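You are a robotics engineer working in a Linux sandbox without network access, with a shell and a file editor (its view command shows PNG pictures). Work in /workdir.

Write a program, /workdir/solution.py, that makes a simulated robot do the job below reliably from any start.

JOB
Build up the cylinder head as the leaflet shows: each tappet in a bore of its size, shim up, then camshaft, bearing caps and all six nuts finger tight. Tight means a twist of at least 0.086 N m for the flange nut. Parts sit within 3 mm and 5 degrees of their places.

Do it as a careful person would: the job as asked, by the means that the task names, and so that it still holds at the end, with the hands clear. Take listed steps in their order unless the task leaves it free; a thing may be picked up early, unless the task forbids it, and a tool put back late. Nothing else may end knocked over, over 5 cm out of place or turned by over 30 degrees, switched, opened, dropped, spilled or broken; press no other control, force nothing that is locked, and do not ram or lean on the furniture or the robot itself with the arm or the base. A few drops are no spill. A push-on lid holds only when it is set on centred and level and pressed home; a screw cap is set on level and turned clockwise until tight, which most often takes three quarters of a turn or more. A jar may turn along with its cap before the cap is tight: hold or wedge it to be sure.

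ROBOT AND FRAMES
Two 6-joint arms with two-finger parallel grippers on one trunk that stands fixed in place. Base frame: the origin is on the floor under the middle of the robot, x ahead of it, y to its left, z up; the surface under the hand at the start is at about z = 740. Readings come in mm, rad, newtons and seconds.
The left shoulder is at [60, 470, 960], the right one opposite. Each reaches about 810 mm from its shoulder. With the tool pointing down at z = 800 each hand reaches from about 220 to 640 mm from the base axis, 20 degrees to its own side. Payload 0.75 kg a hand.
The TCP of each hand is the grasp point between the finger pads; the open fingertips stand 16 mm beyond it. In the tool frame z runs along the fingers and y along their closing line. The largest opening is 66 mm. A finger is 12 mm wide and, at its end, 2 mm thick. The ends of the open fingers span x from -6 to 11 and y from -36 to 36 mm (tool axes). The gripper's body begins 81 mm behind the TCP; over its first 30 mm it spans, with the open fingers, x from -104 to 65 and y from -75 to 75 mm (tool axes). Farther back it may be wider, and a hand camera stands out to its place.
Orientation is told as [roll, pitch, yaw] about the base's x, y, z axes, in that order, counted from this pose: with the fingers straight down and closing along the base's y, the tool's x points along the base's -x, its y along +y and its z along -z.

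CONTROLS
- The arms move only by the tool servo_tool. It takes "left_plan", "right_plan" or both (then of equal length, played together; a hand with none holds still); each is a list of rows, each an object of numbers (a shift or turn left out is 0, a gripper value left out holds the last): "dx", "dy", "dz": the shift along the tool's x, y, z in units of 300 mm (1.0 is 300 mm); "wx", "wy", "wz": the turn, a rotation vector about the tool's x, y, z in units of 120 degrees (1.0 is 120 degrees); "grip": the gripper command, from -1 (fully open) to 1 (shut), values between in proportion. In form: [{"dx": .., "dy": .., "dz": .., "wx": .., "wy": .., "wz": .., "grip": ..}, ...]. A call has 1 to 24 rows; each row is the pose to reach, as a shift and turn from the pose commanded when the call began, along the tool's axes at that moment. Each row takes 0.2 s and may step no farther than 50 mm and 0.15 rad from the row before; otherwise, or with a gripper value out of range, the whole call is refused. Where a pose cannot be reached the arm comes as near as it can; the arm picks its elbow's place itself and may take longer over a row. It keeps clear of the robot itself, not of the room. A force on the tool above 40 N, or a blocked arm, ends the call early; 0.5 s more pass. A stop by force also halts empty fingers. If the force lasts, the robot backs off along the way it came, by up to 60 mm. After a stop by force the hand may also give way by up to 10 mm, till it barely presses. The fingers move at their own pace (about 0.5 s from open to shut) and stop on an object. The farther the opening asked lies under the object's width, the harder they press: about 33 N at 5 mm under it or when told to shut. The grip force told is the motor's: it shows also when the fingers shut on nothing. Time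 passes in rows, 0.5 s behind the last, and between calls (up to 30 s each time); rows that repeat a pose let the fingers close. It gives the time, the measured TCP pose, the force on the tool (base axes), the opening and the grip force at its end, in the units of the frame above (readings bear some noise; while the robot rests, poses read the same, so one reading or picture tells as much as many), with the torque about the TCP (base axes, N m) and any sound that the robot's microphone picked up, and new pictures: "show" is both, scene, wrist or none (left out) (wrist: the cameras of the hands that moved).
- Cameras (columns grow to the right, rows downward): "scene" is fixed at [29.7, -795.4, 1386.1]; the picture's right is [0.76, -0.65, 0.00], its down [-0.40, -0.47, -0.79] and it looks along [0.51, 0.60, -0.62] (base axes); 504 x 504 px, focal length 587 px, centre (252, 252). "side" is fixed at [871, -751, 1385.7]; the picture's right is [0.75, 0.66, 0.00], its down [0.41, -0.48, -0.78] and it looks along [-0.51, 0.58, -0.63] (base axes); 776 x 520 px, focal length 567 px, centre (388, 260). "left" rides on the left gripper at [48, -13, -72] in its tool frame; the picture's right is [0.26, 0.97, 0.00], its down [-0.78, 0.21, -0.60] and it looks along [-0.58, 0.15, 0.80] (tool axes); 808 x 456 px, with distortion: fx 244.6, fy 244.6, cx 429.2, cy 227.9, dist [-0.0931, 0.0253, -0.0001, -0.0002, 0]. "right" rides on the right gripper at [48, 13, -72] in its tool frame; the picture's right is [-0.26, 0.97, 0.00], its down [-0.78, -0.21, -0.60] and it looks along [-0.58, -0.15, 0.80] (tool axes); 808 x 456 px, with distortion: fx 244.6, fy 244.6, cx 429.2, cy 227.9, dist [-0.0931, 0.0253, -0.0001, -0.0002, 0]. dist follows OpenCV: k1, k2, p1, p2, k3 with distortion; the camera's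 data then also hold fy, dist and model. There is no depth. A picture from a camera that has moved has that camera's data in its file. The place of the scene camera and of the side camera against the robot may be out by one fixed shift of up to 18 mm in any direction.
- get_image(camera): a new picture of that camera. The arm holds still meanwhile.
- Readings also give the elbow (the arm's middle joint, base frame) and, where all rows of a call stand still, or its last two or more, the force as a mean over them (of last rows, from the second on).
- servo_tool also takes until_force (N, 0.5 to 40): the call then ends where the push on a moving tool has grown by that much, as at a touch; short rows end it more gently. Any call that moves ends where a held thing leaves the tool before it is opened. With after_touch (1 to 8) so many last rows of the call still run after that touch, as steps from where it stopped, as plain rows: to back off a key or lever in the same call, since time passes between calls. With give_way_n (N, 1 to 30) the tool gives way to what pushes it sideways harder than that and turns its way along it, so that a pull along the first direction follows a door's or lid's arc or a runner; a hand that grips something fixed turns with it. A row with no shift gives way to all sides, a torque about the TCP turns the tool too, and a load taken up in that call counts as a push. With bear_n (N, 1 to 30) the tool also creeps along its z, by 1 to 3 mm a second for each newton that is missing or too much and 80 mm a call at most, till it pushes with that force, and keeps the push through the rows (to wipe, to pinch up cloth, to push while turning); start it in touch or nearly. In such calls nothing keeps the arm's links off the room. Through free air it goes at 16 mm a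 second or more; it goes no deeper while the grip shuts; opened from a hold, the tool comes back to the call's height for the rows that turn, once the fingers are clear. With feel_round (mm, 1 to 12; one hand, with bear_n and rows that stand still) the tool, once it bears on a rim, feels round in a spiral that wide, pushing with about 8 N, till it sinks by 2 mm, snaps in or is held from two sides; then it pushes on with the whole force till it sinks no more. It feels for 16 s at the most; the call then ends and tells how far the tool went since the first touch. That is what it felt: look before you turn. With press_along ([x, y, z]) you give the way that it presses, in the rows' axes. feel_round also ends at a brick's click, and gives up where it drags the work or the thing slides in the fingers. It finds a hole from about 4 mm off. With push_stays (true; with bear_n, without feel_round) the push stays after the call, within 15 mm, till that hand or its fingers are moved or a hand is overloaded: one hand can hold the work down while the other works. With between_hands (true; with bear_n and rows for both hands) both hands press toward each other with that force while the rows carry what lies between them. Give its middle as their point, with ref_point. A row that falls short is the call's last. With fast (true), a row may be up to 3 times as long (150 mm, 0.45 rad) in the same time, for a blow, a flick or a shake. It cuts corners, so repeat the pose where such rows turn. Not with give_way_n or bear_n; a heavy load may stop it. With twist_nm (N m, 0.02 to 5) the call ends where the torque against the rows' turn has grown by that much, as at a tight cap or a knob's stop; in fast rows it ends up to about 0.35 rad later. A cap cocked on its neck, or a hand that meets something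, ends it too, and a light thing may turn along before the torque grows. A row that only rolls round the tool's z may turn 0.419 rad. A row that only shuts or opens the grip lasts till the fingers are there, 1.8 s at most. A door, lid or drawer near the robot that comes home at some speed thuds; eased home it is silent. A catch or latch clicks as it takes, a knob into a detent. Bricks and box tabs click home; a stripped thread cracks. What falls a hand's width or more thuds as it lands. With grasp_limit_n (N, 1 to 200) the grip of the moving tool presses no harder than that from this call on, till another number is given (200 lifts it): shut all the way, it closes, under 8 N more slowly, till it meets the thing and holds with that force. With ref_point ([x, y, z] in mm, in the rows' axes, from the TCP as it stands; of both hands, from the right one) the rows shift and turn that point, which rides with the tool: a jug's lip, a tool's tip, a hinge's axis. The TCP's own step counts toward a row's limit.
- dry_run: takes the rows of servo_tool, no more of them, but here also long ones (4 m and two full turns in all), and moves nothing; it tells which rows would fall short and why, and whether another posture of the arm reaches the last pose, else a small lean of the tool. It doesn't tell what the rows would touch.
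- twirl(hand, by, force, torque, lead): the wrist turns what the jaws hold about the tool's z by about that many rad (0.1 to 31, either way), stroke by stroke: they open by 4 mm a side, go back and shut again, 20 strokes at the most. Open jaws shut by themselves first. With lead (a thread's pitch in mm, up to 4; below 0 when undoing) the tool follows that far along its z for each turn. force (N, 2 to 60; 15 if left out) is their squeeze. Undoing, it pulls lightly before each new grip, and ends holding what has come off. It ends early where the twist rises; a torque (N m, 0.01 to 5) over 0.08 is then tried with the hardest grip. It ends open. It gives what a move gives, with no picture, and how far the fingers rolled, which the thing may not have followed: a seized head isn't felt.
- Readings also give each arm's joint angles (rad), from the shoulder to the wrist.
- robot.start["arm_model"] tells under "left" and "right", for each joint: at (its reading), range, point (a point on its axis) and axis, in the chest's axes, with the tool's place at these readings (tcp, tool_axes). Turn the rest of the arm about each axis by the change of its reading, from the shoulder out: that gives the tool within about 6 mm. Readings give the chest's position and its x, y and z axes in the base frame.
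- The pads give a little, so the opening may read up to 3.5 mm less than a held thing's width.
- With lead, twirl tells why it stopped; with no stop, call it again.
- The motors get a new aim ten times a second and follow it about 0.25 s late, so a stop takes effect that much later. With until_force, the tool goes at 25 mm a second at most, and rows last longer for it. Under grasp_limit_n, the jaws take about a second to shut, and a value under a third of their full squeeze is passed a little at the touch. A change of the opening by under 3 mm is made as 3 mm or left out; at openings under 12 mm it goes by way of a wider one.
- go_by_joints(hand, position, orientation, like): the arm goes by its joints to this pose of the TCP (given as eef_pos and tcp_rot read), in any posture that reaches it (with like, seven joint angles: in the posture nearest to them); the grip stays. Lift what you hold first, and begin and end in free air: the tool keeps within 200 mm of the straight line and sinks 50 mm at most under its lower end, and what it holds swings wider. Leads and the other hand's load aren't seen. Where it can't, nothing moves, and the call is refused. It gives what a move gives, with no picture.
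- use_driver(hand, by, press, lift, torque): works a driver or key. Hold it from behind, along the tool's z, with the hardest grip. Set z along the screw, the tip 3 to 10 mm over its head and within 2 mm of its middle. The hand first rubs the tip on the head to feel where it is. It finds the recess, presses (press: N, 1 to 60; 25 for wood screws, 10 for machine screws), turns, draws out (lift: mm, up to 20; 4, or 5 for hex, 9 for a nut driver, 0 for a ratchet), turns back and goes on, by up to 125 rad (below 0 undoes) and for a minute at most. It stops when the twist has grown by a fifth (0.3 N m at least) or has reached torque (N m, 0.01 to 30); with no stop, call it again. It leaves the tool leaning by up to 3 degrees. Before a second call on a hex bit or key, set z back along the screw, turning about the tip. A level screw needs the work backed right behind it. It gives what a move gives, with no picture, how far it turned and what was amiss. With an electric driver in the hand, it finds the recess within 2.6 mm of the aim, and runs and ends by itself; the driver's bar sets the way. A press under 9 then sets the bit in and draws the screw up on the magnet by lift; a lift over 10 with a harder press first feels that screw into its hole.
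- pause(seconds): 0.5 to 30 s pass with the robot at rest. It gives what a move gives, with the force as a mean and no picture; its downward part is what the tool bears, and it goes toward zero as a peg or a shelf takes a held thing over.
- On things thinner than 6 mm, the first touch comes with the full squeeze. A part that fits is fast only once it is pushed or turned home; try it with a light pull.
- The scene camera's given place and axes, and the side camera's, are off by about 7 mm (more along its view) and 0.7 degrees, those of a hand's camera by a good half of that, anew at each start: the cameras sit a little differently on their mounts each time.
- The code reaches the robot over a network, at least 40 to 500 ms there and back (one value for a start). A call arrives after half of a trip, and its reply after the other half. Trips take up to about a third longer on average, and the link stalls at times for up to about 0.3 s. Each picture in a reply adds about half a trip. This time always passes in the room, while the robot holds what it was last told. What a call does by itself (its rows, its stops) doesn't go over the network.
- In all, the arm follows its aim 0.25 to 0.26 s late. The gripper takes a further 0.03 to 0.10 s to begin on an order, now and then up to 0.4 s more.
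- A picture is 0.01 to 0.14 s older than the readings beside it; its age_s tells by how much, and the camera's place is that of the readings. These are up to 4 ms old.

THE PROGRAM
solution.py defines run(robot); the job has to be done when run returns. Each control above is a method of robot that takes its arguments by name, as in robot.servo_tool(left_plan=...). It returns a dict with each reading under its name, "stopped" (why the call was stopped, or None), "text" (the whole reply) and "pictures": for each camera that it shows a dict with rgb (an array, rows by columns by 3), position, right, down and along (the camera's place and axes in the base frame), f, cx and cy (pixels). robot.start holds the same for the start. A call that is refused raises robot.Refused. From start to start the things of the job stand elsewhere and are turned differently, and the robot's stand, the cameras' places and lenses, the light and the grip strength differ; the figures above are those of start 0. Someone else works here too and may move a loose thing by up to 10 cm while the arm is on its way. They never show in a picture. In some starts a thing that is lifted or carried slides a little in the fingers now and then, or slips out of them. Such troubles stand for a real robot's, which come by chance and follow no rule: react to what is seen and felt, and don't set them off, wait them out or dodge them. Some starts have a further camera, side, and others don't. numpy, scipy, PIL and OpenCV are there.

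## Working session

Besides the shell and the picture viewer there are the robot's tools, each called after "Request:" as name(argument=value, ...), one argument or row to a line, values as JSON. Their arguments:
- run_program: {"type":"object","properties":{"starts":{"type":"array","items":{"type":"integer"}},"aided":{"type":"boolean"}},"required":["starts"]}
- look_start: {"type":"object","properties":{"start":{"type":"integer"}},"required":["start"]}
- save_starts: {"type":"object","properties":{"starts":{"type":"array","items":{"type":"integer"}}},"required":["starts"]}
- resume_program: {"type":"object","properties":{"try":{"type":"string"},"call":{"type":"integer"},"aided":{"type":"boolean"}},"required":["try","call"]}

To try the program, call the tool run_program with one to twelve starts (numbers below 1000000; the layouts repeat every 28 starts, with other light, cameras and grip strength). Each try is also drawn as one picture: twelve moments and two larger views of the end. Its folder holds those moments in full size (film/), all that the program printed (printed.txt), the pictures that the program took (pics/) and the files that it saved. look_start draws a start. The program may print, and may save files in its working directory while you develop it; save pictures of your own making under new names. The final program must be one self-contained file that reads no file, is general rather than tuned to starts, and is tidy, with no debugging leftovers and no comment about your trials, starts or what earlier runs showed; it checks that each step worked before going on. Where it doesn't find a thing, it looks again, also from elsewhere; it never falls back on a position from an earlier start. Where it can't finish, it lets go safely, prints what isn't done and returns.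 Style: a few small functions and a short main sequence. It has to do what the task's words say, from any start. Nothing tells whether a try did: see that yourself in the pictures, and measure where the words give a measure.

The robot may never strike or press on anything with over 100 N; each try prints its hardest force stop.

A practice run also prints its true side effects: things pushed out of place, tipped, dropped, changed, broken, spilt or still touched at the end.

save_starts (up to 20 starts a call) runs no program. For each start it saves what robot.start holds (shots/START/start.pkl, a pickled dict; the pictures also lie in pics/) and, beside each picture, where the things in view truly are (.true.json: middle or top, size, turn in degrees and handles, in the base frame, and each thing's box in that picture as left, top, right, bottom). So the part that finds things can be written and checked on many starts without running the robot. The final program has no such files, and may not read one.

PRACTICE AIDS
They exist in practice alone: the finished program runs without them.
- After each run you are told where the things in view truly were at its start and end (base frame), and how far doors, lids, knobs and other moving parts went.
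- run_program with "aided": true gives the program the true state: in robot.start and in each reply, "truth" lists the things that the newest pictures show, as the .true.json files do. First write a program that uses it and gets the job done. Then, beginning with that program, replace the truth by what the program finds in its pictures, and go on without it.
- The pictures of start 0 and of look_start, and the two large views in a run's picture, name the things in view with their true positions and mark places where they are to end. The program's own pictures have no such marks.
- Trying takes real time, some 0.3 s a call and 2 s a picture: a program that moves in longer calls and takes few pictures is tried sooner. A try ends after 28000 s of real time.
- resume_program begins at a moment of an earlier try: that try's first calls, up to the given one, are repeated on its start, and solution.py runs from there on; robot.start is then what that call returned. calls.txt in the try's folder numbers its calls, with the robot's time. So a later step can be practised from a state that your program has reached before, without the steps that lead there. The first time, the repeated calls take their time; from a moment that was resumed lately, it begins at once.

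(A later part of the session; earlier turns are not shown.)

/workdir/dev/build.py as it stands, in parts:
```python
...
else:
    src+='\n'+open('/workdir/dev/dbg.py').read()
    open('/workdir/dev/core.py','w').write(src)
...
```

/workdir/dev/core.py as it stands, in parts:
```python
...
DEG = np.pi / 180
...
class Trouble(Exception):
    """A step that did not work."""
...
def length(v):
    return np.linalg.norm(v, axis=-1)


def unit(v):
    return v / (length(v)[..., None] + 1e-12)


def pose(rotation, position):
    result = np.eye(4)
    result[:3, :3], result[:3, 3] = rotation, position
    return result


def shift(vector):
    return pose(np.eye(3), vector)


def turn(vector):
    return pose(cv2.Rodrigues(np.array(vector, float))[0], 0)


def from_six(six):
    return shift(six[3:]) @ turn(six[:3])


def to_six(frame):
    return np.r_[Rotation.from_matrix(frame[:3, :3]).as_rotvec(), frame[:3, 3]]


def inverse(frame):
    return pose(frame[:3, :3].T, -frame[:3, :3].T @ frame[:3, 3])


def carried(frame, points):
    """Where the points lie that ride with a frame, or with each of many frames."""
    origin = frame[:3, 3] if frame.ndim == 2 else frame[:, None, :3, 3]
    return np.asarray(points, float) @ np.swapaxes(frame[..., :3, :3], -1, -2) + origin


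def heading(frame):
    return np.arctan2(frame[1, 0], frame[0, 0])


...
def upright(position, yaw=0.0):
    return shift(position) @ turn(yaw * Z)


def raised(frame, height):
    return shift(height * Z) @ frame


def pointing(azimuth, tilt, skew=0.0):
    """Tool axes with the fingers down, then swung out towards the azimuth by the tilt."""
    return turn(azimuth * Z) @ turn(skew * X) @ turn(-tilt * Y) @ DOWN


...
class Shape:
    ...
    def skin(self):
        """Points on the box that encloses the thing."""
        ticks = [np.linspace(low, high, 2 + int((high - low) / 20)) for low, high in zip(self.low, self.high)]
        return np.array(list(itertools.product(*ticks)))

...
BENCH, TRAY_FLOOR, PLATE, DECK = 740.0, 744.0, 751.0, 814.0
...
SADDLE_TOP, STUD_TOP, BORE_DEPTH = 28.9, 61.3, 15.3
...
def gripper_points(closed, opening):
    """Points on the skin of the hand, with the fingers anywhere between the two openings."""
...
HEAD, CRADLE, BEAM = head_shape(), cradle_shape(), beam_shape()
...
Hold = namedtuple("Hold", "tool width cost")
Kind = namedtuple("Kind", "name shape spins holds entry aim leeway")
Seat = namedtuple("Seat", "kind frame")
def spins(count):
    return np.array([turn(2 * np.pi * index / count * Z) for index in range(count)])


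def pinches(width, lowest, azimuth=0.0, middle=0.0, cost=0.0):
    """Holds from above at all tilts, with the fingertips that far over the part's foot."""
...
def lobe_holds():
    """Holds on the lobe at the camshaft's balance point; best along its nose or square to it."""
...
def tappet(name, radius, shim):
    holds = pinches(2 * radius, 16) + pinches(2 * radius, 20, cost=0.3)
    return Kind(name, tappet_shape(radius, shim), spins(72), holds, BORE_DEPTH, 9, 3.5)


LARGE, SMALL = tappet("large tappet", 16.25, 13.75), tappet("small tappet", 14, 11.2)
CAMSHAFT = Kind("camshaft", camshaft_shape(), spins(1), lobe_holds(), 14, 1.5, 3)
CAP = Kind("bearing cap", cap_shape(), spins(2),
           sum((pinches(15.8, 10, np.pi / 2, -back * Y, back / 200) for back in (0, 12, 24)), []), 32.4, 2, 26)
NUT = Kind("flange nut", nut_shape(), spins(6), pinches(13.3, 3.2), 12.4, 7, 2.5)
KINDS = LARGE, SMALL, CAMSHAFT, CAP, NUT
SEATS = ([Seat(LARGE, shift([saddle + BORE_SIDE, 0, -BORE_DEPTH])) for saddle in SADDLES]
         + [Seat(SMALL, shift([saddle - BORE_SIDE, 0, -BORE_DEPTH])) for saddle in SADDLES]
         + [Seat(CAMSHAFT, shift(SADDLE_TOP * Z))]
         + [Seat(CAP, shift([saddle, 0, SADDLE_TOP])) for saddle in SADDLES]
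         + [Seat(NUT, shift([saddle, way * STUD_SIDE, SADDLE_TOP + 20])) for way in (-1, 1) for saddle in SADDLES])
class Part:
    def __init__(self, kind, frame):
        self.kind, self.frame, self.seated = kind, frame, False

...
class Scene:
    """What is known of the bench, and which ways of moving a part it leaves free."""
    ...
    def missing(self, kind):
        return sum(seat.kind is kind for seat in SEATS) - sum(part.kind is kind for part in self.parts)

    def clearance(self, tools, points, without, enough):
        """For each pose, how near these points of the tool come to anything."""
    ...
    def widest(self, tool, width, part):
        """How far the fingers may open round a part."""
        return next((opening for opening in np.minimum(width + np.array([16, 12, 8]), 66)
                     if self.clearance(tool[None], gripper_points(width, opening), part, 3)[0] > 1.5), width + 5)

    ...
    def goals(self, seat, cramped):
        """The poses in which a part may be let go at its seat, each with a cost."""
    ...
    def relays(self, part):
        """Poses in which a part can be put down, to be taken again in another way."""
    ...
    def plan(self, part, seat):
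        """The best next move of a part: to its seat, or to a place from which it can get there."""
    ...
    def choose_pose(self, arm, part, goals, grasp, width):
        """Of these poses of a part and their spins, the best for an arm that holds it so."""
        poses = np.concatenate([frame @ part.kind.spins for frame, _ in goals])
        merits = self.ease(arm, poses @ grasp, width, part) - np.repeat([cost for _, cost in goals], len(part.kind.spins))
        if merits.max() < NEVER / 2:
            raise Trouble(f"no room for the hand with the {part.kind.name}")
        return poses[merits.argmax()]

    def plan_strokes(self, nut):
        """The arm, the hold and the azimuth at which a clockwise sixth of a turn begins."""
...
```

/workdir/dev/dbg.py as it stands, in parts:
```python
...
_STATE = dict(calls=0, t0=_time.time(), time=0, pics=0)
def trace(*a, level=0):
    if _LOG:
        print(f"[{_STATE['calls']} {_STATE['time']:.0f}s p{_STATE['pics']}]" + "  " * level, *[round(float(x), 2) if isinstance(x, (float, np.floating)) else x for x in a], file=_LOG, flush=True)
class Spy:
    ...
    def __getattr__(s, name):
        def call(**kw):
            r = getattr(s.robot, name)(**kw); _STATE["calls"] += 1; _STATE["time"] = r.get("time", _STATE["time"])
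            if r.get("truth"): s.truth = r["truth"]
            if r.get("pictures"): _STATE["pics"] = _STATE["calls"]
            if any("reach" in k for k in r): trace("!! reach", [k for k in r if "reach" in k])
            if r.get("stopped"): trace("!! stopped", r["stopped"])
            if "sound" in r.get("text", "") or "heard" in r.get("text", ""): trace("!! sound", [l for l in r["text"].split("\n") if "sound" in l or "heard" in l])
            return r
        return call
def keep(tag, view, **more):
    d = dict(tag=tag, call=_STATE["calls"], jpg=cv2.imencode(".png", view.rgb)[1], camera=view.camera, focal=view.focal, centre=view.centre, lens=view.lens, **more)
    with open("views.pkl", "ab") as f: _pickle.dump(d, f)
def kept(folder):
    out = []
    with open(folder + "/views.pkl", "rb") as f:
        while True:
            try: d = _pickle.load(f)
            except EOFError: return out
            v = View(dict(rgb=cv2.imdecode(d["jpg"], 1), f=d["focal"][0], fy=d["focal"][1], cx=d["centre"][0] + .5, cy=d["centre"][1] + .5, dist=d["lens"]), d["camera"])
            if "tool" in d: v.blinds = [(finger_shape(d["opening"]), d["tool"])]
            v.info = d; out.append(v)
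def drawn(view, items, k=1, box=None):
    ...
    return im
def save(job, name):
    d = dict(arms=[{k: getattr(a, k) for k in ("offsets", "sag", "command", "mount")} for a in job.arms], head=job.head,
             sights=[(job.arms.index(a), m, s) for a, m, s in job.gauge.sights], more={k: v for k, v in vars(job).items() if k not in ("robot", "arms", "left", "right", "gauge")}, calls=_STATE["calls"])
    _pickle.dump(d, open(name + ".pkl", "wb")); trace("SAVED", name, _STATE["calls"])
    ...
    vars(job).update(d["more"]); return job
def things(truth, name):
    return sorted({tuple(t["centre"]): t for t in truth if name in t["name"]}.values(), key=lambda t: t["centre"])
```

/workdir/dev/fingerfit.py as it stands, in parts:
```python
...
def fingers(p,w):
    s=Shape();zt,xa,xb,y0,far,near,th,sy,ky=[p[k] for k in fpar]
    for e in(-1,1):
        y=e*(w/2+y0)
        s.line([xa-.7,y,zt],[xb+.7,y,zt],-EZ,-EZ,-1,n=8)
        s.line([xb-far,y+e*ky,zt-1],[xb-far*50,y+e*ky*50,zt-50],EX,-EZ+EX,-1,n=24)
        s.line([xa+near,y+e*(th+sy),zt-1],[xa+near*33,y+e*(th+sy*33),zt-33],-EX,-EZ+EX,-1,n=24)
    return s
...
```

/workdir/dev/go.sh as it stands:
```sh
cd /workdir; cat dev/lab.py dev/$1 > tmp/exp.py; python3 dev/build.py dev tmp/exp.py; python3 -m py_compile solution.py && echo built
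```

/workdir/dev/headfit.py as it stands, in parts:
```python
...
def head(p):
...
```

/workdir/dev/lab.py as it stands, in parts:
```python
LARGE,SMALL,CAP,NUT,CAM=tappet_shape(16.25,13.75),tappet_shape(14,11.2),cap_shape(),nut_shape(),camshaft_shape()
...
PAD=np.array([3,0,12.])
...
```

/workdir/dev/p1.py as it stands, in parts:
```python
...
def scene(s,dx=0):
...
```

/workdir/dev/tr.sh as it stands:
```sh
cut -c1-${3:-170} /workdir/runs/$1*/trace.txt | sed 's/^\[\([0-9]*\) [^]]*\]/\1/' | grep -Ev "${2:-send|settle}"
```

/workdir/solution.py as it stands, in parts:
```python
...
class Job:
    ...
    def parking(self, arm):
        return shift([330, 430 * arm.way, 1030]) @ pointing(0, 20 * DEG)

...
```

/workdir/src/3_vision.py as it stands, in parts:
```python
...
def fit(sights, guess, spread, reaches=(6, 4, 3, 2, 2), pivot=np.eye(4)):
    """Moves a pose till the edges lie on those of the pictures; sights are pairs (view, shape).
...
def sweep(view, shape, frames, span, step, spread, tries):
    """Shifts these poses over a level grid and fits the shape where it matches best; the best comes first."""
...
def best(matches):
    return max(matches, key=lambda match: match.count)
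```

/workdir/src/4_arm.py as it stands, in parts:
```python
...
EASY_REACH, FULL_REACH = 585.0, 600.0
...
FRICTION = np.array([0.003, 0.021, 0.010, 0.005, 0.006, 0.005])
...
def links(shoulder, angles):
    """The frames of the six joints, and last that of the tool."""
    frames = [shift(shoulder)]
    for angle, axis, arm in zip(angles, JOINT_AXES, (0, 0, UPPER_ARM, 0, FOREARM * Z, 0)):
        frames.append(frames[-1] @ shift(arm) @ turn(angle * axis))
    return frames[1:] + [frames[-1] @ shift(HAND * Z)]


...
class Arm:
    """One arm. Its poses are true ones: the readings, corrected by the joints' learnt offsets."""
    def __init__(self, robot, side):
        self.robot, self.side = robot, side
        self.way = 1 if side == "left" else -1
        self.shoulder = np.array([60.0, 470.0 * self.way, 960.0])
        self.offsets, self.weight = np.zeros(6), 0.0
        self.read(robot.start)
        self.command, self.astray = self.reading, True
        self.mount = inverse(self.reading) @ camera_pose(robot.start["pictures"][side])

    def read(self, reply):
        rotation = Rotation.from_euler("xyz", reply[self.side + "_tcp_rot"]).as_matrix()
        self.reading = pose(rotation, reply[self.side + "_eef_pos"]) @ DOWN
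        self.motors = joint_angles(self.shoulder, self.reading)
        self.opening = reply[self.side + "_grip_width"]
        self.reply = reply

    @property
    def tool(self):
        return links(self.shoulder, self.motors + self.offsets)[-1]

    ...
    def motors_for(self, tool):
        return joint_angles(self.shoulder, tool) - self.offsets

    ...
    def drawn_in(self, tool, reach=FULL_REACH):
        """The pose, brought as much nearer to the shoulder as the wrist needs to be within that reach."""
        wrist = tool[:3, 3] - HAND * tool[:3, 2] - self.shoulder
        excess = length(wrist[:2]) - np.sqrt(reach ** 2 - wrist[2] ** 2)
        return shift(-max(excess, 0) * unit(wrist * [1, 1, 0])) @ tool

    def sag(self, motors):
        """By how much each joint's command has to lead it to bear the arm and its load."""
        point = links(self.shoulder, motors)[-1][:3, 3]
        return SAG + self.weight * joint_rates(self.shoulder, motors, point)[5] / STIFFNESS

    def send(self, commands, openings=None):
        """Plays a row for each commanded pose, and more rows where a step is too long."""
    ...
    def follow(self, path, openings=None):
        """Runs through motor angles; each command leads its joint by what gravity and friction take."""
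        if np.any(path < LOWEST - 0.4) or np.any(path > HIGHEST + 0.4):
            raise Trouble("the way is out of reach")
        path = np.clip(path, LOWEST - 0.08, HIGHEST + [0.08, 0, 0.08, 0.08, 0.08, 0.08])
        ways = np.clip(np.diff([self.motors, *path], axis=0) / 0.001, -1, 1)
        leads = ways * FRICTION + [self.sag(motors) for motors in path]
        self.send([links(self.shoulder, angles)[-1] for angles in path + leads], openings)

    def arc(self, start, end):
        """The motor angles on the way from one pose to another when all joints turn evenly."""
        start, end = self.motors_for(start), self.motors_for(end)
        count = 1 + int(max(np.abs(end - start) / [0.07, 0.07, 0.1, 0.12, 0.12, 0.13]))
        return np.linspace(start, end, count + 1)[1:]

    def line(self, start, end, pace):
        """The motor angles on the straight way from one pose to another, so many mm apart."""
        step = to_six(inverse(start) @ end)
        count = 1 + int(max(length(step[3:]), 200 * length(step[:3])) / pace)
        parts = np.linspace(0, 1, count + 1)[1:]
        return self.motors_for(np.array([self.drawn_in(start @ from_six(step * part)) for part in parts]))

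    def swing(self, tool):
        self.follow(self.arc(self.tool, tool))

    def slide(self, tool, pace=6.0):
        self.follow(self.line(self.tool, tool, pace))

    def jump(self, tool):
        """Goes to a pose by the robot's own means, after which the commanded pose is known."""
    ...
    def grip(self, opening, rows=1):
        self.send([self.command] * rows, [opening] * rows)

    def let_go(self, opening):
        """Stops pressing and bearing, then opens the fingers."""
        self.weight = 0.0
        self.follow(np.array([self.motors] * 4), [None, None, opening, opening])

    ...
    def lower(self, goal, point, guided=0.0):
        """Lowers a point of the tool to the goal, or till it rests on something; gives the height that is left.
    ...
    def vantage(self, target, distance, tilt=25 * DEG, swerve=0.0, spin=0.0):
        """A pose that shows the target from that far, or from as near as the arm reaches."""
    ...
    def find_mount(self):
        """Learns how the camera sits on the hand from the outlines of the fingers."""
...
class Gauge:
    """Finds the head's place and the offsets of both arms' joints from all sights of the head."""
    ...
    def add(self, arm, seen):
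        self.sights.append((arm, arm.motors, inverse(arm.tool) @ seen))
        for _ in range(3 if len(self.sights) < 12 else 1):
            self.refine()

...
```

```bash
cd /workdir && python3 - <<'E'
p='src/4_arm.py';s=open(p).read()
s=s.replace('''        ways = np.clip(np.diff([self.motors, *path], axis=0) / 0.001, -1, 1)
        leads = ways * FRICTION + [self.sag(motors) for motors in path]
        self.send([links(self.shoulder, angles)[-1] for angles in path + leads], openings)
''','''        commands, way = [], 0
        for motors, step in zip(path, np.diff([self.motors, *path], axis=0)):
            way = np.clip(step / 0.001, -1, 1) if step.any() else way
            commands.append(links(self.shoulder, motors + self.sag(motors) + way * FRICTION)[-1])
        self.send(commands, openings)
''')
s=s.replace("self.offsets, self.weight = np.zeros(6), 0.0","self.offsets, self.weight = np.zeros(6), 0.0\n        self.load = self.grasp = None\n        self.parking = shift([330, 430 * self.way, 1030]) @ pointing(0, 20 * DEG)")
s=s.replace('''        self.weight = 0.0
        self.follow(np.array([self.motors] * 4), [None, None, opening, opening])''','''        self.load, self.weight = None, 0.0
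        self.follow(np.array([self.motors] * 4), [None, None, opening, opening])''')
s=s.replace('''        self.reply = reply

''','''        self.reply = reply
        if self.load:
            self.load.frame = self.tool @ inverse(self.grasp)

''')
open(p,'w').write(s)
E
cat > src/7_job.py <<'E'

# ---------------------------------------------------------------- the job

BENCH_MIDDLE = np.array([500.0, -40.0, DECK])
STANDING, COCKED = [0.004, 0.004, 0.2, 8, 8, 2], [0.05, 0.05, 0.1, 2, 2, 4]
IN_HAND = [0.02, 0.03, 0.02, 2, 0.7, 2]
CAMSHAFT_WEIGHT, THREAD_PITCH = 4.5, 1.25


def find_head(view, centre, span, yaws):
    frames = [upright(centre, yaw) for yaw in yaws]
    match = sweep(view, HEAD, frames, span, 6, [0.1, 0.1, 0.1, 40, 40, 40], 4)[0]
    trace("find_head", match[:2], match.frame[:3, 3]) #D
    return match.frame if match.share > 0.5 and match.count > 120 else None


def calibrate(arms):
    """Finds the head, and learns from it how the arms' readings err."""
    gauge = None
    for arm in arms:
        arm.jump(arm.parking)
        arm.find_mount()
    for arm in arms:
        for along in (0, 120, -120):
            arm.swing(arm.vantage(BENCH_MIDDLE + along * Y, 330))
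            seen = find_head(arm.view(), BENCH_MIDDLE + along * Y, 200, np.arange(66, 115, 6) * DEG)
            if seen is not None:
                break
        else:
            raise Trouble("the cylinder head was not found")
        gauge = gauge or Gauge(arms, upright([*seen[:2, 3], DECK], heading(seen)))
        gauge.add(arm, seen)
        for along, distance, *angles in ((0, 230, 45, 0, 0), (60, 200, 35, 35, 0), (-60, 200, 35, -35, 0),
                                         (60, 210, 5, 0, 50), (-60, 210, 5, 0, -50)):
            arm.swing(arm.vantage(carried(gauge.head, [along, 0, 30]), distance, *np.radians(angles)))
            seen = find_head(arm.view(), gauge.head[:3, 3], 24, [heading(gauge.head)])
            if seen is not None:
                trace("before", deviation(gauge.head, seen)) #D
                gauge.add(arm, seen)
        trace("offsets", np.degrees(arm.offsets), gauge.head[:3, 3], np.degrees(heading(gauge.head))) #D
        arm.swing(arm.parking)
    return gauge.head


class Job:
    def __init__(self, arms, head):
        self.arms, self.scene = arms, Scene(arms, head)

    # ------------------------------------------------------------ moving

    def park(self, arm):
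        if length(arm.tool[:3, 3] - arm.parking[:3, 3]) > 60:
            self.cross(arm, arm.parking)

    def travel(self, arm, tool):
        self.park(self.arms[arm is self.arms[0]])
        self.cross(arm, tool)

    def cross(self, arm, tool):
        """Rises as far as the things on the way need, swings across and comes down to the pose."""
        points = gripper_points(arm.opening, arm.opening)
        if arm.load:
            points = np.r_[points, carried(inverse(arm.grasp), arm.load.kind.shape.skin())]
        for height in range(780, 1060, 20):
            start, end = (arm.drawn_in(raised(frame, max(height - frame[2, 3], 0))) for frame in (arm.tool, tool))
            way = [start] + [links(arm.shoulder, motors + arm.offsets)[-1] for motors in arm.arc(start, end)]
            if self.scene.clearance(np.array(way), points, arm.load, 20).min() > 18:
                break
        trace("cross", arm.side, height, tool[:3, 3], level=1) #D
        if height > arm.tool[2, 3]:
            arm.slide(start, 12)
        arm.swing(end)
        if height > tool[2, 3]:
            arm.slide(tool, 10)

    def recover(self):
        """Gets the arms going again after a stop, and notes a part that has left the fingers."""
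        for arm in self.arms:
            if arm.load and arm.opening < 6:
                self.forget(arm.load)
                arm.load, arm.weight = None, 0.0
            if arm.astray:
                arm.send([raised(arm.command, rise) for rise in range(8, 57, 8)])
                arm.jump(arm.drawn_in(raised(arm.tool, 20), EASY_REACH))

    # ------------------------------------------------------------ looking

    def look(self, arm):
        view = arm.view()
        view.blinds += self.scene.things()
        return view

    def forget(self, part):
        trace("LOST", part.kind.name, part.frame[:3, 3]) #D
        self.scene.parts.remove(part)
        self.last_seen[part.kind.name] = part.frame[:3, 3]

    def survey(self, view, centre):
        """Adds the parts round this point that are not known yet."""
        if self.scene.cradle is None:
            frames = [upright([*centre[:2], PLATE], heading(self.scene.head) + yaw * DEG) for yaw in range(-24, 25, 4)]
            match = sweep(view, CRADLE, frames, 150, 4, STANDING, 3)[0]
            trace("cradle", match[:2], match.frame[:3, 3], np.degrees(heading(match.frame))) #D
            if match.share > 0.5 and match.count > 45:
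                self.scene.cradle = match.frame
        for kind in KINDS:
            for rest in kind.rests:
                if not self.scene.missing(kind):
                    break
                frames = [upright([*centre[:2], BENCH + 2], yaw) @ rest.frame for yaw in rest.yaws]
                for match in sweep(view, kind.shape, frames, 150, rest.step, STANDING, 3 if kind is CAMSHAFT else 12):
                    if kind is CAMSHAFT:
                        match = best(fit([(view, kind.shape)], match.frame @ turn(roll * DEG * X), [0.3, 0.03, 0.05, 8, 8, 3])
                                     for roll in range(0, 360, 40))
                        trace("camshaft?", match[:2], match.frame[:3, 3]) #D
                    known = any(length(match.frame[:3, 3] - part.frame[:3, 3]) < 15 for part in self.scene.parts)
                    sure = match.share > 0.55 and match.count > 130 if kind is CAMSHAFT else match.share > 0.78 and match.count > 34
                    if sure and not known and self.scene.missing(kind):
                        self.scene.parts.append(Part(kind, match.frame))
                        trace("found", kind.name, match[:2], to_six(match.frame) * [57, 57, 57, 1, 1, 1], versus(self.scene.parts[-1])) #D

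    def search(self, kind):
        """Looks over the bench, from where the parts of this sort are likeliest, until all are known."""
        near = self.last_seen[kind.name]
        offsets = sorted(itertools.product(range(-220, 221, 110), range(-880, 881, 110)), key=lambda offset: length(np.array(offset)))
        for offset in offsets:
            centre = np.r_[near[:2] + offset, BENCH + 15]
            if not self.scene.missing(kind):
                return
            if 230 < centre[0] < 760 and abs(centre[1]) < 600:
                arm = self.arms[int(centre[1] < 0)]
                self.travel(arm, arm.vantage(centre + 45 * unit((centre - arm.shoulder) * [1, 1, 0]), 250, 10 * DEG))
                view = self.look(arm)
                keep("survey", view, arm, self, centre=centre) #D
                self.survey(view, centre)

    def locate(self, arm, part):
        """Finds a standing part again, close to where it was last seen."""
        view, shape = self.look(arm), part.kind.shape
        spread = [0.05, 0.02, 0.05, 8, 8, 2] if part.kind is CAMSHAFT else STANDING
        match = best(sweep(view, shape, [part.frame], 9, 1.5, spread, 2) + [fit([(view, shape)], part.frame, spread)])
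        trace("locate", match[:2], deviation(part.frame, match.frame)) #D
        keep("locate", view, arm, self, part=part, match=match) #D
        if match.share < (0.3 if part.kind is CAMSHAFT else 0.5) or match.count < 15:
            self.forget(part)
            raise Trouble(f"the {part.kind.name} is not where it was")
        part.frame = match.frame

    def check_load(self, view, arm):
        """Finds how the part lies in the fingers."""
        part = arm.load
        pivot = arm.grasp @ shift(PAD)
        match = best(fit([(view, part.kind.shape)], raised(part.frame, -drop), IN_HAND, (8, 5, 3, 2, 2), pivot) for drop in (0, 3))
        trace("in hand", match[:2], deviation(part.frame @ pivot, match.frame @ pivot), "w", arm.opening) #D
        keep("hand", view, arm, self, part=part, match=match) #D
        if match.share > 0.3:
            part.frame, arm.grasp = match.frame, inverse(match.frame) @ arm.tool

    def drift(self, view, guess):
        """The small motion from where the head is known to be to where this picture has it."""
        match = fit([(view, HEAD)], guess @ self.scene.head, [0.01, 0.01, 0.01, 2, 2, 2], (6, 4, 3, 2, 2),
                    shift(carried(inverse(self.scene.head), view.camera[:3, 3] + 100 * view.camera[:3, 2])))
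        trace("head", match[:2], deviation(self.scene.head, match.frame)) #D
        return match.frame @ inverse(self.scene.head) if match.count > 40 else guess

    # ------------------------------------------------------------ handling

    def take(self, arm, part, hold):
        spin = inverse(part.frame) @ self.scene.choose_pose(arm, part, [(part.frame, 0)], hold.tool, hold.width)
        part.frame = part.frame @ spin
        arm.grip(min(hold.width + 30, 66))
        self.travel(arm, raised(part.frame @ hold.tool, 45))
        self.locate(arm, part)
        arm.grip(self.scene.widest(part.frame @ hold.tool, hold.width, part))
        arm.slide(raised(part.frame @ hold.tool, 10))
        self.locate(arm, part)
        goal = carried(part.frame @ hold.tool, PAD)
        arm.centre(goal, PAD, 1.0)
        arm.lower(goal, PAD)
        self.locate(arm, part)
        error = to_six(shift(-PAD) @ inverse(arm.tool) @ part.frame @ hold.tool @ shift(PAD))
        trace("grasp error", error * [57, 57, 57, 1, 1, 1], versus(part)) #D
        if length(error[3:]) > 4:
            raise Trouble(f"the fingers missed the {part.kind.name}")
        arm.grip(0, 3)
        trace("shut", arm.opening, hold.width) #D
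        if not -3 < arm.opening - hold.width < 2.5:
            arm.let_go(hold.width + 8)
            raise Trouble(f"the fingers did not close on the {part.kind.name}")
        arm.grasp = hold.tool @ shift(PAD) @ inverse(from_six(error * [0, 1, 0, 1, 0, 1])) @ shift(-PAD)
        arm.load, arm.weight = part, CAMSHAFT_WEIGHT * (part.kind is CAMSHAFT)
        arm.slide(raised(arm.tool, 35))
        self.check_load(self.look(arm), arm)

    def put(self, arm, goal, seat):
        """Sets the held part down in this pose and lets go; at a seat it first has to go in."""
        part, drift = arm.load, np.eye(4)
        guided, leeway = (part.kind.entry - part.kind.aim, part.kind.leeway) if seat else (0, 4)
        self.travel(arm, raised(goal @ arm.grasp, guided + 25))
        for aside in (0, 0, 1.2 * X, -1.2 * X, 1.2 * Y, -1.2 * Y):
            for close in (False, True):
                view = self.look(arm)
                self.check_load(view, arm)
                drift = self.drift(view, drift) if goal[2, 3] > PLATE + 20 else drift
                spot, point = (drift @ goal)[:3, 3] + aside, inverse(arm.grasp)[:3, 3]
                if not close:
                    arm.slide(shift(aside) @ raised(drift @ goal @ arm.grasp, guided + 8), 4)
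                arm.centre(spot + (guided + 3) * Z, point, 0.4 if close and seat else 1.2)
            left = arm.lower(spot, point, guided)
            trace("lowered", float(left), deviation(drift @ goal, part.frame)) #D
            if left < leeway:
                arm.let_go(self.scene.widest(arm.tool, arm.opening + 1, part))
                arm.slide(raised(arm.tool, 35))
                return drift
            arm.slide(raised(arm.tool, guided - left + 10), 4)
        raise Trouble(f"the {part.kind.name} would not go in")

    def inspect(self, arm, part, home, drift):
        """Looks at a part that was let go; gives how far over its home it sits, or None if it is not in line."""
        view = self.look(arm)
        drift = self.drift(view, drift)
        guesses = [part.frame] + [raised(drift @ home, height) for height in np.arange(0, part.kind.entry + 3, 3)]
        match = best(fit([(view, part.kind.shape)], guess, COCKED, (5, 3, 2, 2)) for guess in guesses)
        part.frame = inverse(drift) @ match.frame
        error = to_six(inverse(home) @ part.frame)
        trace("inspect", match[:2], error * [57, 57, 57, 1, 1, 1], versus(part)) #D
        keep("inspect", view, arm, self, part=part, match=match) #D
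        if match.share < 0.3:
            self.forget(part)
            raise Trouble(f"the {part.kind.name} is gone")
        tilt = length(error[1:3] if part.kind is CAMSHAFT else error[:2])
        return part.frame[2, 3] - home[2, 3] if length(error[3:5]) < 2.5 and tilt < 5 * DEG else np.inf

    def transfer(self, part, seat):
        move = self.scene.plan(part, seat)
        arm, kind = move.arm, part.kind
        trace("PLAN", kind.name, part.frame[:3, 3], arm.side, float(move.merit), "tilt", tilt_of(move.hold), "seat" if move.seat else move.goals[0][0][:3, 3]) #D
        self.take(arm, part, move.hold)
        goal = self.scene.choose_pose(arm, part, move.goals, move.hold.tool, move.hold.width)
        drift = self.put(arm, goal, move.seat)
        if not move.seat:
            part.frame = goal
            return
        home = self.scene.head @ seat.frame
        home = pose(goal[:3, :3] if kind in (CAMSHAFT, CAP, NUT) else home[:3, :3], home[:3, 3])
        part.seated = self.inspect(arm, part, home, drift) < (kind.entry - 2 if kind is NUT else 1.8)

    def set_down(self, arm):
        """Frees the hand of its part, at any place that will do."""
        part = arm.load
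        places = [(part.origin, 0)] + [(frame, 0.2) for frame in self.scene.relays(part)]
        goal = self.scene.choose_pose(arm, part, places, arm.grasp, arm.opening + 1)
        self.put(arm, goal, None)

    def fill(self, seat):
        """Brings a part to its seat, however often it has to begin again."""
        kind, where = seat.kind, (self.scene.head @ seat.frame)[:3, 3]
        for _ in range(12):
            try:
                self.recover()
                for arm in self.arms:
                    if arm.load:
                        self.set_down(arm)
                self.search(kind)
                loose = [part for part in self.scene.parts if part.kind is kind and not part.seated]
                if not loose:
                    break
                part = min(loose, key=lambda part: length(part.frame[:3, 3] - where))
                part.origin = part.frame
                self.transfer(part, seat)
                if part.seated:
                    return part
            except Trouble as trouble:
                trace("TROUBLE", trouble) #D
                self.troubled(trouble) #D
                continue
        raise Trouble(f"a {kind.name} is not in its place")

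    def tighten(self, nut, seat):
        """Runs a nut down in strokes of a sixth of a turn, until it stays and forces the fingers apart."""
        arm, hold, first = self.scene.plan_strokes(nut)
        home = self.scene.head @ seat.frame
        height = np.clip(nut.frame[2, 3] - home[2, 3], 0, NUT.entry)
        angle = (first - heading(nut.frame)) % (60 * DEG)
        trace("TIGHTEN", arm.side, tilt_of(hold), np.degrees(first), np.degrees(angle), float(height)) #D

        def tool(turned):
            return upright((drift @ home)[:3, 3] + height * Z, first - turned) @ hold.tool

        def path(start, end):
            count = 1 + int(abs(end - start) / 0.135)
            return list(arm.motors_for(np.array([tool(turned) for turned in np.linspace(start, end, count + 1)[1:]])))

        drift = np.eye(4)
        arm.grip(24)
        self.travel(arm, raised(tool(angle), 28))
        drift = self.drift(self.look(arm), drift)
        arm.slide(tool(angle), 4)
        arm.grip(0)
        arm.follow(np.array(path(angle, 60 * DEG)))
        for stroke in range(60):
            back = path(60 * DEG, 0)
            rows = [arm.motors_for(tool(60 * DEG))] * 2 + back + back[-1:] * 2
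            openings = [None, 24] + [None] * (len(back) + 1) + [0]
            if height > 1.2:
                ahead = path(0, 60 * DEG)
                arm.follow(np.array(rows + ahead), openings + [None] * len(ahead))
                height -= THREAD_PITCH / 6
                continue
            arm.follow(np.array(rows), openings)
            widths = [arm.opening]
            for part in range(3):
                arm.follow(np.array(path(part * 20 * DEG, (part + 1) * 20 * DEG)))
                widths.append(arm.opening)
                if widths[-1] > min(widths) + 0.7:
                    break
            trace("fine", stroke, widths) #D
            if widths[-1] > min(widths) + 0.7:
                break
            height = max(height - THREAD_PITCH / 6, 0)
        arm.let_go(24)
        arm.slide(raised(arm.tool, 30))
        nut.frame = upright((drift @ home)[:3, 3], heading(arm.tool))
        return self.inspect(arm, nut, nut.frame @ np.eye(4), np.eye(4))
E
python3 - <<'E'
p='/workdir/src/5_parts.py';s=open(p).read()
s=s.replace('"name shape spins holds entry aim leeway")','"name shape spins holds rests entry aim leeway")\nRest = namedtuple("Rest", "frame yaws step")')
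s=s.replace("spins(72), holds, BORE_DEPTH","spins(72), holds, [Rest(np.eye(4), [0], 3)], BORE_DEPTH")
s=s.replace("lobe_holds(), 14,","lobe_holds(),\n                [Rest(shift(height * Z), np.arange(0, 360, 6) * DEG, 6) for height in (38, 21)], 14,")
s=s.replace("(0, 12, 24)), []), 32.4","(0, 12, 24)), []),\n           [Rest(np.eye(4), np.arange(0, 180, 12) * DEG, 3.5)], 32.4")
s=s.replace("pinches(13.3, 3.2), 12.4","pinches(13.3, 3.2), [Rest(np.eye(4), [0, 20 * DEG, 40 * DEG], 2)], 12.4")
s=s.replace("self.kind, self.frame, self.seated = kind, frame, False","self.kind, self.frame, self.origin, self.seated = kind, frame, frame, False")
open(p,'w').write(s)
p='/workdir/src/7_job.py';s=open(p).read()
s=s.replace('''        self.arms, self.scene = arms, Scene(arms, head)
''','''        self.arms, self.scene = arms, Scene(arms, head)
        beside = {LARGE.name: 330 * X, SMALL.name: 330 * X, CAMSHAFT.name: 165 * Y, CAP.name: -330 * X, NUT.name: -330 * X}
        self.last_seen = {name: carried(head, offset) for name, offset in beside.items()}
''')
open(p,'w').write(s)
p='/workdir/dev/dbg.py';s=open(p).read()
s=s.replace('''            if r.get("truth"): s.truth = r["truth"]
''','''            if r.get("truth"): s.truth = _STATE["truth"] = r["truth"]
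''')
a=s.index('def keep(');b=s.index('def kept(')
s=s[:a]+'''def deviation(a, b): return (to_six(inverse(a) @ b) * [57.3, 57.3, 57.3, 1, 1, 1]).round(1)
def tilt_of(h): return round(np.degrees(np.arctan2(-h.tool[2,0],-h.tool[2,2])))
def versus(part):
    c = carried(part.frame, (part.kind.shape.low + part.kind.shape.high) / 2)
    t = [t for t in _STATE.get("truth") or [] if t["name"] == part.kind.name]
    if not t: return ""
    t = min(t, key=lambda t: length(t["centre"] - c))
    return "TRUE %s yaw %s tilt %s off %s" % (t["centre"], t["yaw"], t["tilt"], (c - t["centre"]).round(1))
def keep(tag, view, arm, job, part=None, match=None, **more):
    d = dict(tag=tag, call=_STATE["calls"], jpg=cv2.imencode(".png", view.rgb)[1], camera=view.camera, focal=view.focal, centre=view.centre, lens=view.lens,
             tool=arm.tool, opening=arm.opening, side=arm.side, head=job.scene.head, cradle=job.scene.cradle, parts=[(KINDS.index(p.kind) if 0 else p.kind.name, p.frame) for p in job.scene.parts],
             kind=part and part.kind.name, guess=part and part.frame, frame=match and match.frame, truth=_STATE.get("truth"), more=more)
    with open("views.pkl", "ab") as f: _pickle.dump(d, f)
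'''+s[b:]
s=s.replace('''            v.info = d; out.append(v)''','''            if "parts" in d: v.blinds += [(HEAD, d["head"])] + [(KIND[n].shape, F) for n, F in d["parts"]]
            v.info = d; out.append(v)''')
a=s.index('def save(');b=s.index('def things(')
s=s[:a]+'''KIND = {k.name: k for k in KINDS}
def save(job, name):
    d = dict(arms=[{k: getattr(a, k) for k in ("offsets", "command", "mount", "astray")} for a in job.arms], head=job.scene.head, cradle=job.scene.cradle, last_seen=job.last_seen,
             parts=[{**vars(p), "kind": p.kind.name} for p in job.scene.parts], calls=_STATE["calls"])
    _pickle.dump(d, open("%s.pkl" % name, "wb")); trace("SAVED", name, _STATE["calls"])
def load(robot, path):
    d = _pickle.load(open(path, "rb"))
    robot.start.setdefault("pictures", {})
    for s in ("left", "right"): robot.start["pictures"].setdefault(s, dict(right=X, down=Y, along=Z, position=Z))
    arms = Arm(robot, "left"), Arm(robot, "right"); _STATE["calls"] = d["calls"]
    for a, v in zip(arms, d["arms"]): vars(a).update(v)
    job = Job(arms, d["head"]); job.scene.cradle = d["cradle"]; job.last_seen = d["last_seen"]
    for v in d["parts"]:
        p = Part(KIND[v["kind"]], v["frame"]); vars(p).update({**v, "kind": p.kind}); job.scene.parts.append(p)
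    return job
def _troubled(job, trouble):
    _STATE["troubles"] = _STATE.get("troubles", 0) + 1
    r = job.arms[0].robot.get_image(camera="scene")
    if _STATE["troubles"] > _STATE.get("most", 6): raise SystemExit("too many troubles")
Job.troubled = _troubled
'''+s[b:]
s=s.replace('''f"[{_STATE['calls']} {_STATE['time']:.0f}s p{_STATE['pics']}]"''','''f"[{_STATE['calls']} {_STATE['time']:.0f}s c{_time.process_time():.0f}]"''')
s=s.replace('round(float(x), 2) if isinstance(x, (float, np.floating)) else x for x in a]','_plain(x) for x in a]')
s=s.replace('def trace(','''def _plain(x):
    if isinstance(x, (float, np.floating)): return round(float(x), 2)
    if isinstance(x, np.integer): return int(x)
    if isinstance(x, np.ndarray): return "[" + " ".join("%g" % round(float(v), 1) for v in x.ravel()) + "]"
    if isinstance(x, (tuple, list)): return type(x)(_plain(v) for v in x) if type(x) in (tuple, list) else x
    return x
def trace(''')
open(p,'w').write(s)
E
: > dev/lab.py
cat > dev/y1.py <<'E'
def run(robot):
    robot=Spy(robot);arms=Arm(robot,'left'),Arm(robot,'right')
    job=Job(arms,calibrate(arms))
    try:
        for kind in KINDS: job.search(kind)
        save(job,'found')
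        for i,seat in enumerate(SEATS[:LAST]):
            part=job.fill(seat);save(job,'seat%d'%i)
            if seat.kind is NUT: trace('height',job.tighten(part,seat));save(job,'tight%d'%i)
    except (Trouble,SystemExit) as t: trace('END',t)
LAST=2
E
sh dev/go.sh y1.py
```

```text
built
```

Request:
run_program(
  starts=[24],
  aided=true,
)

```text
start 24: the program ran to its end; ended at 201 s after 123 calls; force stops 0; side effects: none; picture: runs/021_start24/film.png
truly, at the start (base frame, mm): large tappet middle [446.0, 215.0, 757.0], turned -78.0 degrees; small tappet middle [461.0, 146.0, 757.0], turned -78.0 degrees; large tappet middle [400.0, 133.0, 757.0], turned -78.0 degrees; small tappet middle [507.0, 227.0, 757.0], turned -78.0 degrees; large tappet middle [386.0, 202.0, 757.0], turned -78.0 degrees; small tappet middle [521.0, 159.0, 757.0], turned -78.0 degrees; camshaft middle [284.0, -154.0, 780.0], turned -103.0 degrees; bearing cap middle [513.0, -390.0, 754.0], turned -95.0 degrees; bearing cap middle [508.0, -447.0, 754.0], turned -95.0 degrees; bearing cap middle [503.0, -505.0, 754.0], turned -95.0 degrees; flange nut middle [434.0, -383.0, 750.0], turned -95.0 degrees; flange nut middle [388.0, -379.0, 750.0], turned -95.0 degrees; flange nut middle [429.0, -440.0, 750.0], turned -95.0 degrees; flange nut middle [383.0, -436.0, 750.0], turned -95.0 degrees; flange nut middle [424.0, -498.0, 750.0], turned -95.0 degrees; flange nut middle [378.0, -494.0, 750.0], turned -95.0 degrees
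truly, at the end (base frame, mm): large tappet middle [446.0, 215.0, 757.0], turned -78.0 degrees; small tappet middle [461.0, 146.0, 757.0], turned -78.0 degrees; large tappet middle [450.0, -226.0, 811.0], turned 167.0 degrees; small tappet middle [507.0, 227.0, 757.0], turned -78.0 degrees; large tappet middle [450.0, -134.0, 811.0], turned -38.0 degrees; small tappet middle [521.0, 159.0, 757.0], turned -78.0 degrees; camshaft middle [282.0, -159.0, 780.0], turned -103.0 degrees; bearing cap middle [513.0, -390.0, 754.0], turned -95.0 degrees; bearing cap middle [508.0, -447.0, 754.0], turned -95.0 degrees; bearing cap middle [503.0, -505.0, 754.0], turned -95.0 degrees; flange nut middle [434.0, -383.0, 750.0], turned -95.0 degrees; flange nut middle [388.0, -379.0, 750.0], turned -95.0 degrees; flange nut middle [429.0, -440.0, 750.0], turned -95.0 degrees; flange nut middle [383.0, -436.0, 750.0], turned -95.0 degrees; flange nut middle [424.0, -498.0, 750.0], turned -95.0 degrees; flange nut middle [378.0, -494.0, 750.0], turned -95.0 degrees
```

```bash
cd /workdir && sh dev/tr.sh 021 "send|before|find_head" 190
```

```text
5 mount left [-0 0 0 7.7 -3.2 -0.7] (214, 0.96)
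10 mount right [0 0 0 0.1 0.4 -1.3] (220, 0.98)
22 offsets [0 0.2 0 1 -0.8 4.1] [456.4 -156.6 812.1] 90.15
35 offsets [0.3 0.1 -0 -0.4 -1 -0.5] [453 -159.4 811.5] 89.91
36   cross left 780 [448.2 186.8 916.8]
38 cradle (35, 0.47) [541.5 168.8 751.1] 101.59
38 found large tappet (72, 1.0) [-0 0 0 402.5 134.2 741.2] TRUE [400.0, 133.0, 757.0] yaw -78.0 tilt 0 off [ 2.5  1.2 -2.3]
38 found large tappet (72, 1.0) [-0 0 0 449.2 215.6 741.3] TRUE [446.0, 215.0, 757.0] yaw -78.0 tilt 0 off [ 3.2  0.6 -2.2]
38 found small tappet (72, 1.0) [0 0 0 510.6 228.3 740.4] TRUE [507.0, 227.0, 757.0] yaw -78.0 tilt 0 off [ 3.6  1.3 -3.1]
38 found small tappet (72, 1.0) [0 -0 0 524.7 159.3 740.6] TRUE [521.0, 159.0, 757.0] yaw -78.0 tilt 0 off [ 3.7  0.3 -2.9]
38 found small tappet (72, 1.0) [0 0 0 463.8 146.4 739.8] TRUE [461.0, 146.0, 757.0] yaw -78.0 tilt 0 off [ 2.8  0.4 -3.7]
38 camshaft? (24, 0.11) [522.8 196 781.6]
38 camshaft? (16, 0.16) [492.2 18.6 780.3]
38 camshaft? (13, 0.08) [458.5 54.4 781.2]
38 camshaft? (22, 0.13) [561.7 250.2 758.4]
38 camshaft? (12, 0.09) [473.3 47.7 761.1]
38 camshaft? (17, 0.13) [488.8 47.7 759.5]
38   cross left 780 [340.9 187.4 916.8]
40 cradle (34, 0.52) [381.8 135.6 751] 101.7
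40 found large tappet (72, 1.0) [-0 -0 0 390.1 202.9 741.9] TRUE [386.0, 202.0, 757.0] yaw -78.0 tilt 0 off [ 4.1  0.9 -1.6]
40 camshaft? (42, 0.17) [412.6 101.6 778.2]
40 camshaft? (28, 0.15) [452 176.3 778.2]
40 camshaft? (25, 0.12) [451.5 45.7 771.4]
40 camshaft? (38, 0.23) [473.8 150.3 755.8]
40 camshaft? (20, 0.12) [471.7 213.2 758.7]
40 camshaft? (21, 0.2) [357.3 22 759.3]
40   cross left 780 [330 430 1030]
41   cross right 780 [293 -173.1 916.8]
43 cradle (49, 0.86) [282.4 -174.7 752.6] 77.29
43 camshaft? (154, 0.69) [283.3 -172.7 779]
43 found camshaft (154, 0.69) [0 0.6 76.9 283.3 -172.7 779] TRUE [284.0, -154.0, 780.0] yaw -103.0 tilt 0 off [ 3.8  1.  -1.2]
43 camshaft? (143, 0.52) [304.1 -82.6 778]
43 camshaft? (30, 0.23) [411.9 -36.1 785.2]
43   cross right 780 [443.6 -501.3 916.8]
45 found bearing cap (88, 1.0) [-0 -0 84.4 506.4 -503.2 743] TRUE [503.0, -505.0, 754.0] yaw -95.0 tilt 0 off [ 3.4  1.8 -1. ]
45 found bearing cap (88, 1.0) [-0 -0 84.4 516.9 -387.6 743.3] TRUE [513.0, -390.0, 754.0] yaw -95.0 tilt 0 off [ 3.9  2.4 -0.7]
45 found bearing cap (88, 1.0) [-0 -0 84.6 511.7 -445.4 743] TRUE [508.0, -447.0, 754.0] yaw -95.0 tilt 0 off [ 3.7  1.6 -1. ]
45 found flange nut (60, 1.0) [0 0 24.3 428.1 -496.1 742.1] TRUE [424.0, -498.0, 750.0] yaw -95.0 tilt 0 off [ 4.1  1.9 -1.9]
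45 found flange nut (59, 0.98) [0 -0 24.2 438.6 -380.1 742.6] TRUE [434.0, -383.0, 750.0] yaw -95.0 tilt 0 off [ 4.6  2.9 -1.4]
45 found flange nut (58, 0.97) [0 -0 24.2 433.2 -438.2 742.8] TRUE [429.0, -440.0, 750.0] yaw -95.0 tilt 0 off [ 4.2  1.8 -1.2]
45   cross right 780 [443.6 -501.3 916.8]
47   cross right 780 [333.4 -501.1 916.8]
49 found flange nut (60, 1.0) [0 -0 23.1 394 -376.3 742.2] TRUE [388.0, -379.0, 750.0] yaw -95.0 tilt 0 off [ 6.   2.7 -1.8]
49 found flange nut (60, 1.0) [-0 -0 22.6 389 -434.4 741.8] TRUE [383.0, -436.0, 750.0] yaw -95.0 tilt 0 off [ 6.   1.6 -2.2]
49 found flange nut (60, 1.0) [-0 -0 22.6 383.1 -492.8 742.4] TRUE [378.0, -494.0, 750.0] yaw -95.0 tilt 0 off [ 5.1  1.2 -1.6]
49 SAVED found 49
49 PLAN large tappet [402.5 134.2 741.2] right 1.18 tilt -40 seat
50   cross right 880 [395.7 126.1 816.1]
54 locate (72, 1.0) [-0 -0 0 0.7 0.7 -0.9]
57 locate (72, 1.0) [-0 -0 -0 -0 0.2 0.2]
57   centre [-0.1 -2.6 -14.4]
58   centre [0.1 -2.4 -13.6]
59   centre [1.3 -1.6 -12.1]
60   centre [1.1 -1.3 -11.8]
61   centre [0.7 0.5 -10.1]
62   lower [1.4 -0.8 10.7] push 2.56
63   lower [1.7 -0.3 10.5] push 4.36
64   lower [0.4 0.5 9.3] push 5.21
65   lower [-1.2 0.7 7.9] push 2.61
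66   lower [0.5 -0.2 7.2] push 3.91
67   lower [0.5 -0.2 6.1] push 4.77
68   lower [0.3 -1.2 2.2] push 2.39
69   lower [0.8 -0.5 0.3] push 1.19
70 locate (71, 0.99) [-0 0 -0 0 -0.2 -0.9]
70 grasp error [-0 -0.2 -0.3 -0.9 -1.2 0.8] TRUE [400.0, 133.0, 757.0] yaw -78.0 tilt 0 off [ 2.7  0.3 -3.8]
71 shut 31.7 32.5
73 in hand (70, 1.0) [0.1 -0.2 0.1 0.1 -0.2 -0.1] w 31.7
73   cross right 960 [448.3 -215.9 867.2]
78 in hand (63, 0.9) [0.1 -0.3 0.1 0.1 -0 0] w 31.7
78 head (280, 0.89) [-0 0 -0 -0.8 0.3 0.3]
79   centre [0.2 0.2 -3.4]
80 in hand (68, 0.97) [-0 -0.2 -0 0 0 -0.2] w 31.7
80 head (248, 0.87) [-0.1 0 -0.1 -1 0 -0]
80   centre [0.5 -0.2 -3.9]
81   centre [-1.3 -1.3 -2.3]
82   centre [-0.4 -0.6 0.7]
83   centre [-0 -0.2 1]
84   lower [0.1 -0 7] push 0.0
85   lower [-0 0.1 4.3] push 0.0
86   lower [-0.1 -0.1 2.4] push 0.0
87   lower [-0.1 0.1 0.6] push 0.0
88   lower [-0.2 -0.1 -0.6] push 0.0
88 lowered -0.55 [-0.1 -0.5 -0 -0 0.2 -0.6]
91 head (308, 0.86) [-0 0.1 0 -0.8 0.1 -0.5]
91 inspect (72, 1.0) [0.3 -0.5 24.8 -0.2 -0.1 -0.6] TRUE [450.0, -226.0, 811.0] yaw 167.0 tilt 0 off [ 3.1  0.4 -1.9]
91 SAVED seat0 91
91 PLAN large tappet [390.1 202.9 741.9] left 0.92 tilt 45 seat
92   cross right 900 [330 -430 1030]
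94   cross left 780 [392 209.8 820.3]
96 locate (70, 0.97) [-0 -0 -0 2 -2.9 0.6]
99 locate (70, 0.97) [-0 -0.1 -0 0.4 0.1 0.3]
99   centre [-0.8 -0.9 -9.5]
100   centre [0.7 -0.5 -6.1]
101   lower [2.7 -0 3.9] push 0.0
102   lower [0.8 -0.3 1.3] push 0.0
103   lower [0.5 0.2 0] push 0.0
104 locate (57, 0.79) [-0 -0.1 -0 -0.4 -0.1 0]
104 grasp error [0.2 -0.5 -0.3 0.1 -0.5 -0.1] TRUE [386.0, 202.0, 757.0] yaw -78.0 tilt 0 off [ 0.8 -0.2 -0.6]
105 shut 31.7 32.5
107 in hand (64, 0.91) [0.4 -0.3 -0.4 -0.3 -0.1 0.6] w 31.7
107   cross left 940 [449.9 -126.6 870.2]
111 in hand (47, 0.67) [0.2 -0.6 -0.2 0.1 0 -0.2] w 31.7
111 head (135, 0.67) [0.2 0 -0.2 -0.3 1.3 0.4]
112   centre [-0.5 -1 -1.7]
113 in hand (48, 0.71) [0.2 -1.5 -0.2 -0.2 -0 0.6] w 31.7
113 head (122, 0.65) [-0 0.1 -0.1 -0.7 1.3 0.5]
113   centre [-0.9 -0.2 -1.4]
114   centre [0.2 -1.1 2]
115   centre [-0.2 0.2 4.1]
116   lower [0 -1 3] push 0.0
117   lower [-0.1 -1.1 3] push 2.01
118   lower [-0.2 -1.2 2.8] push 3.81
119   lower [-0.3 -1 2.1] push 5.12
120   lower [-0.5 -1 -0.3] push 2.56
120 lowered -0.26 [-0.5 -1.6 -0.1 0.7 -0.8 -0.3]
123 head (179, 0.73) [0.2 -0.2 0.3 0.2 1.4 -0.7]
123 inspect (66, 0.92) [0.7 -0.2 0 0.1 0.1 0.1] TRUE [450.0, -134.0, 811.0] yaw -38.0 tilt 0 off [ 3.1  0.8 -1.2]
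123 SAVED seat1 123
```

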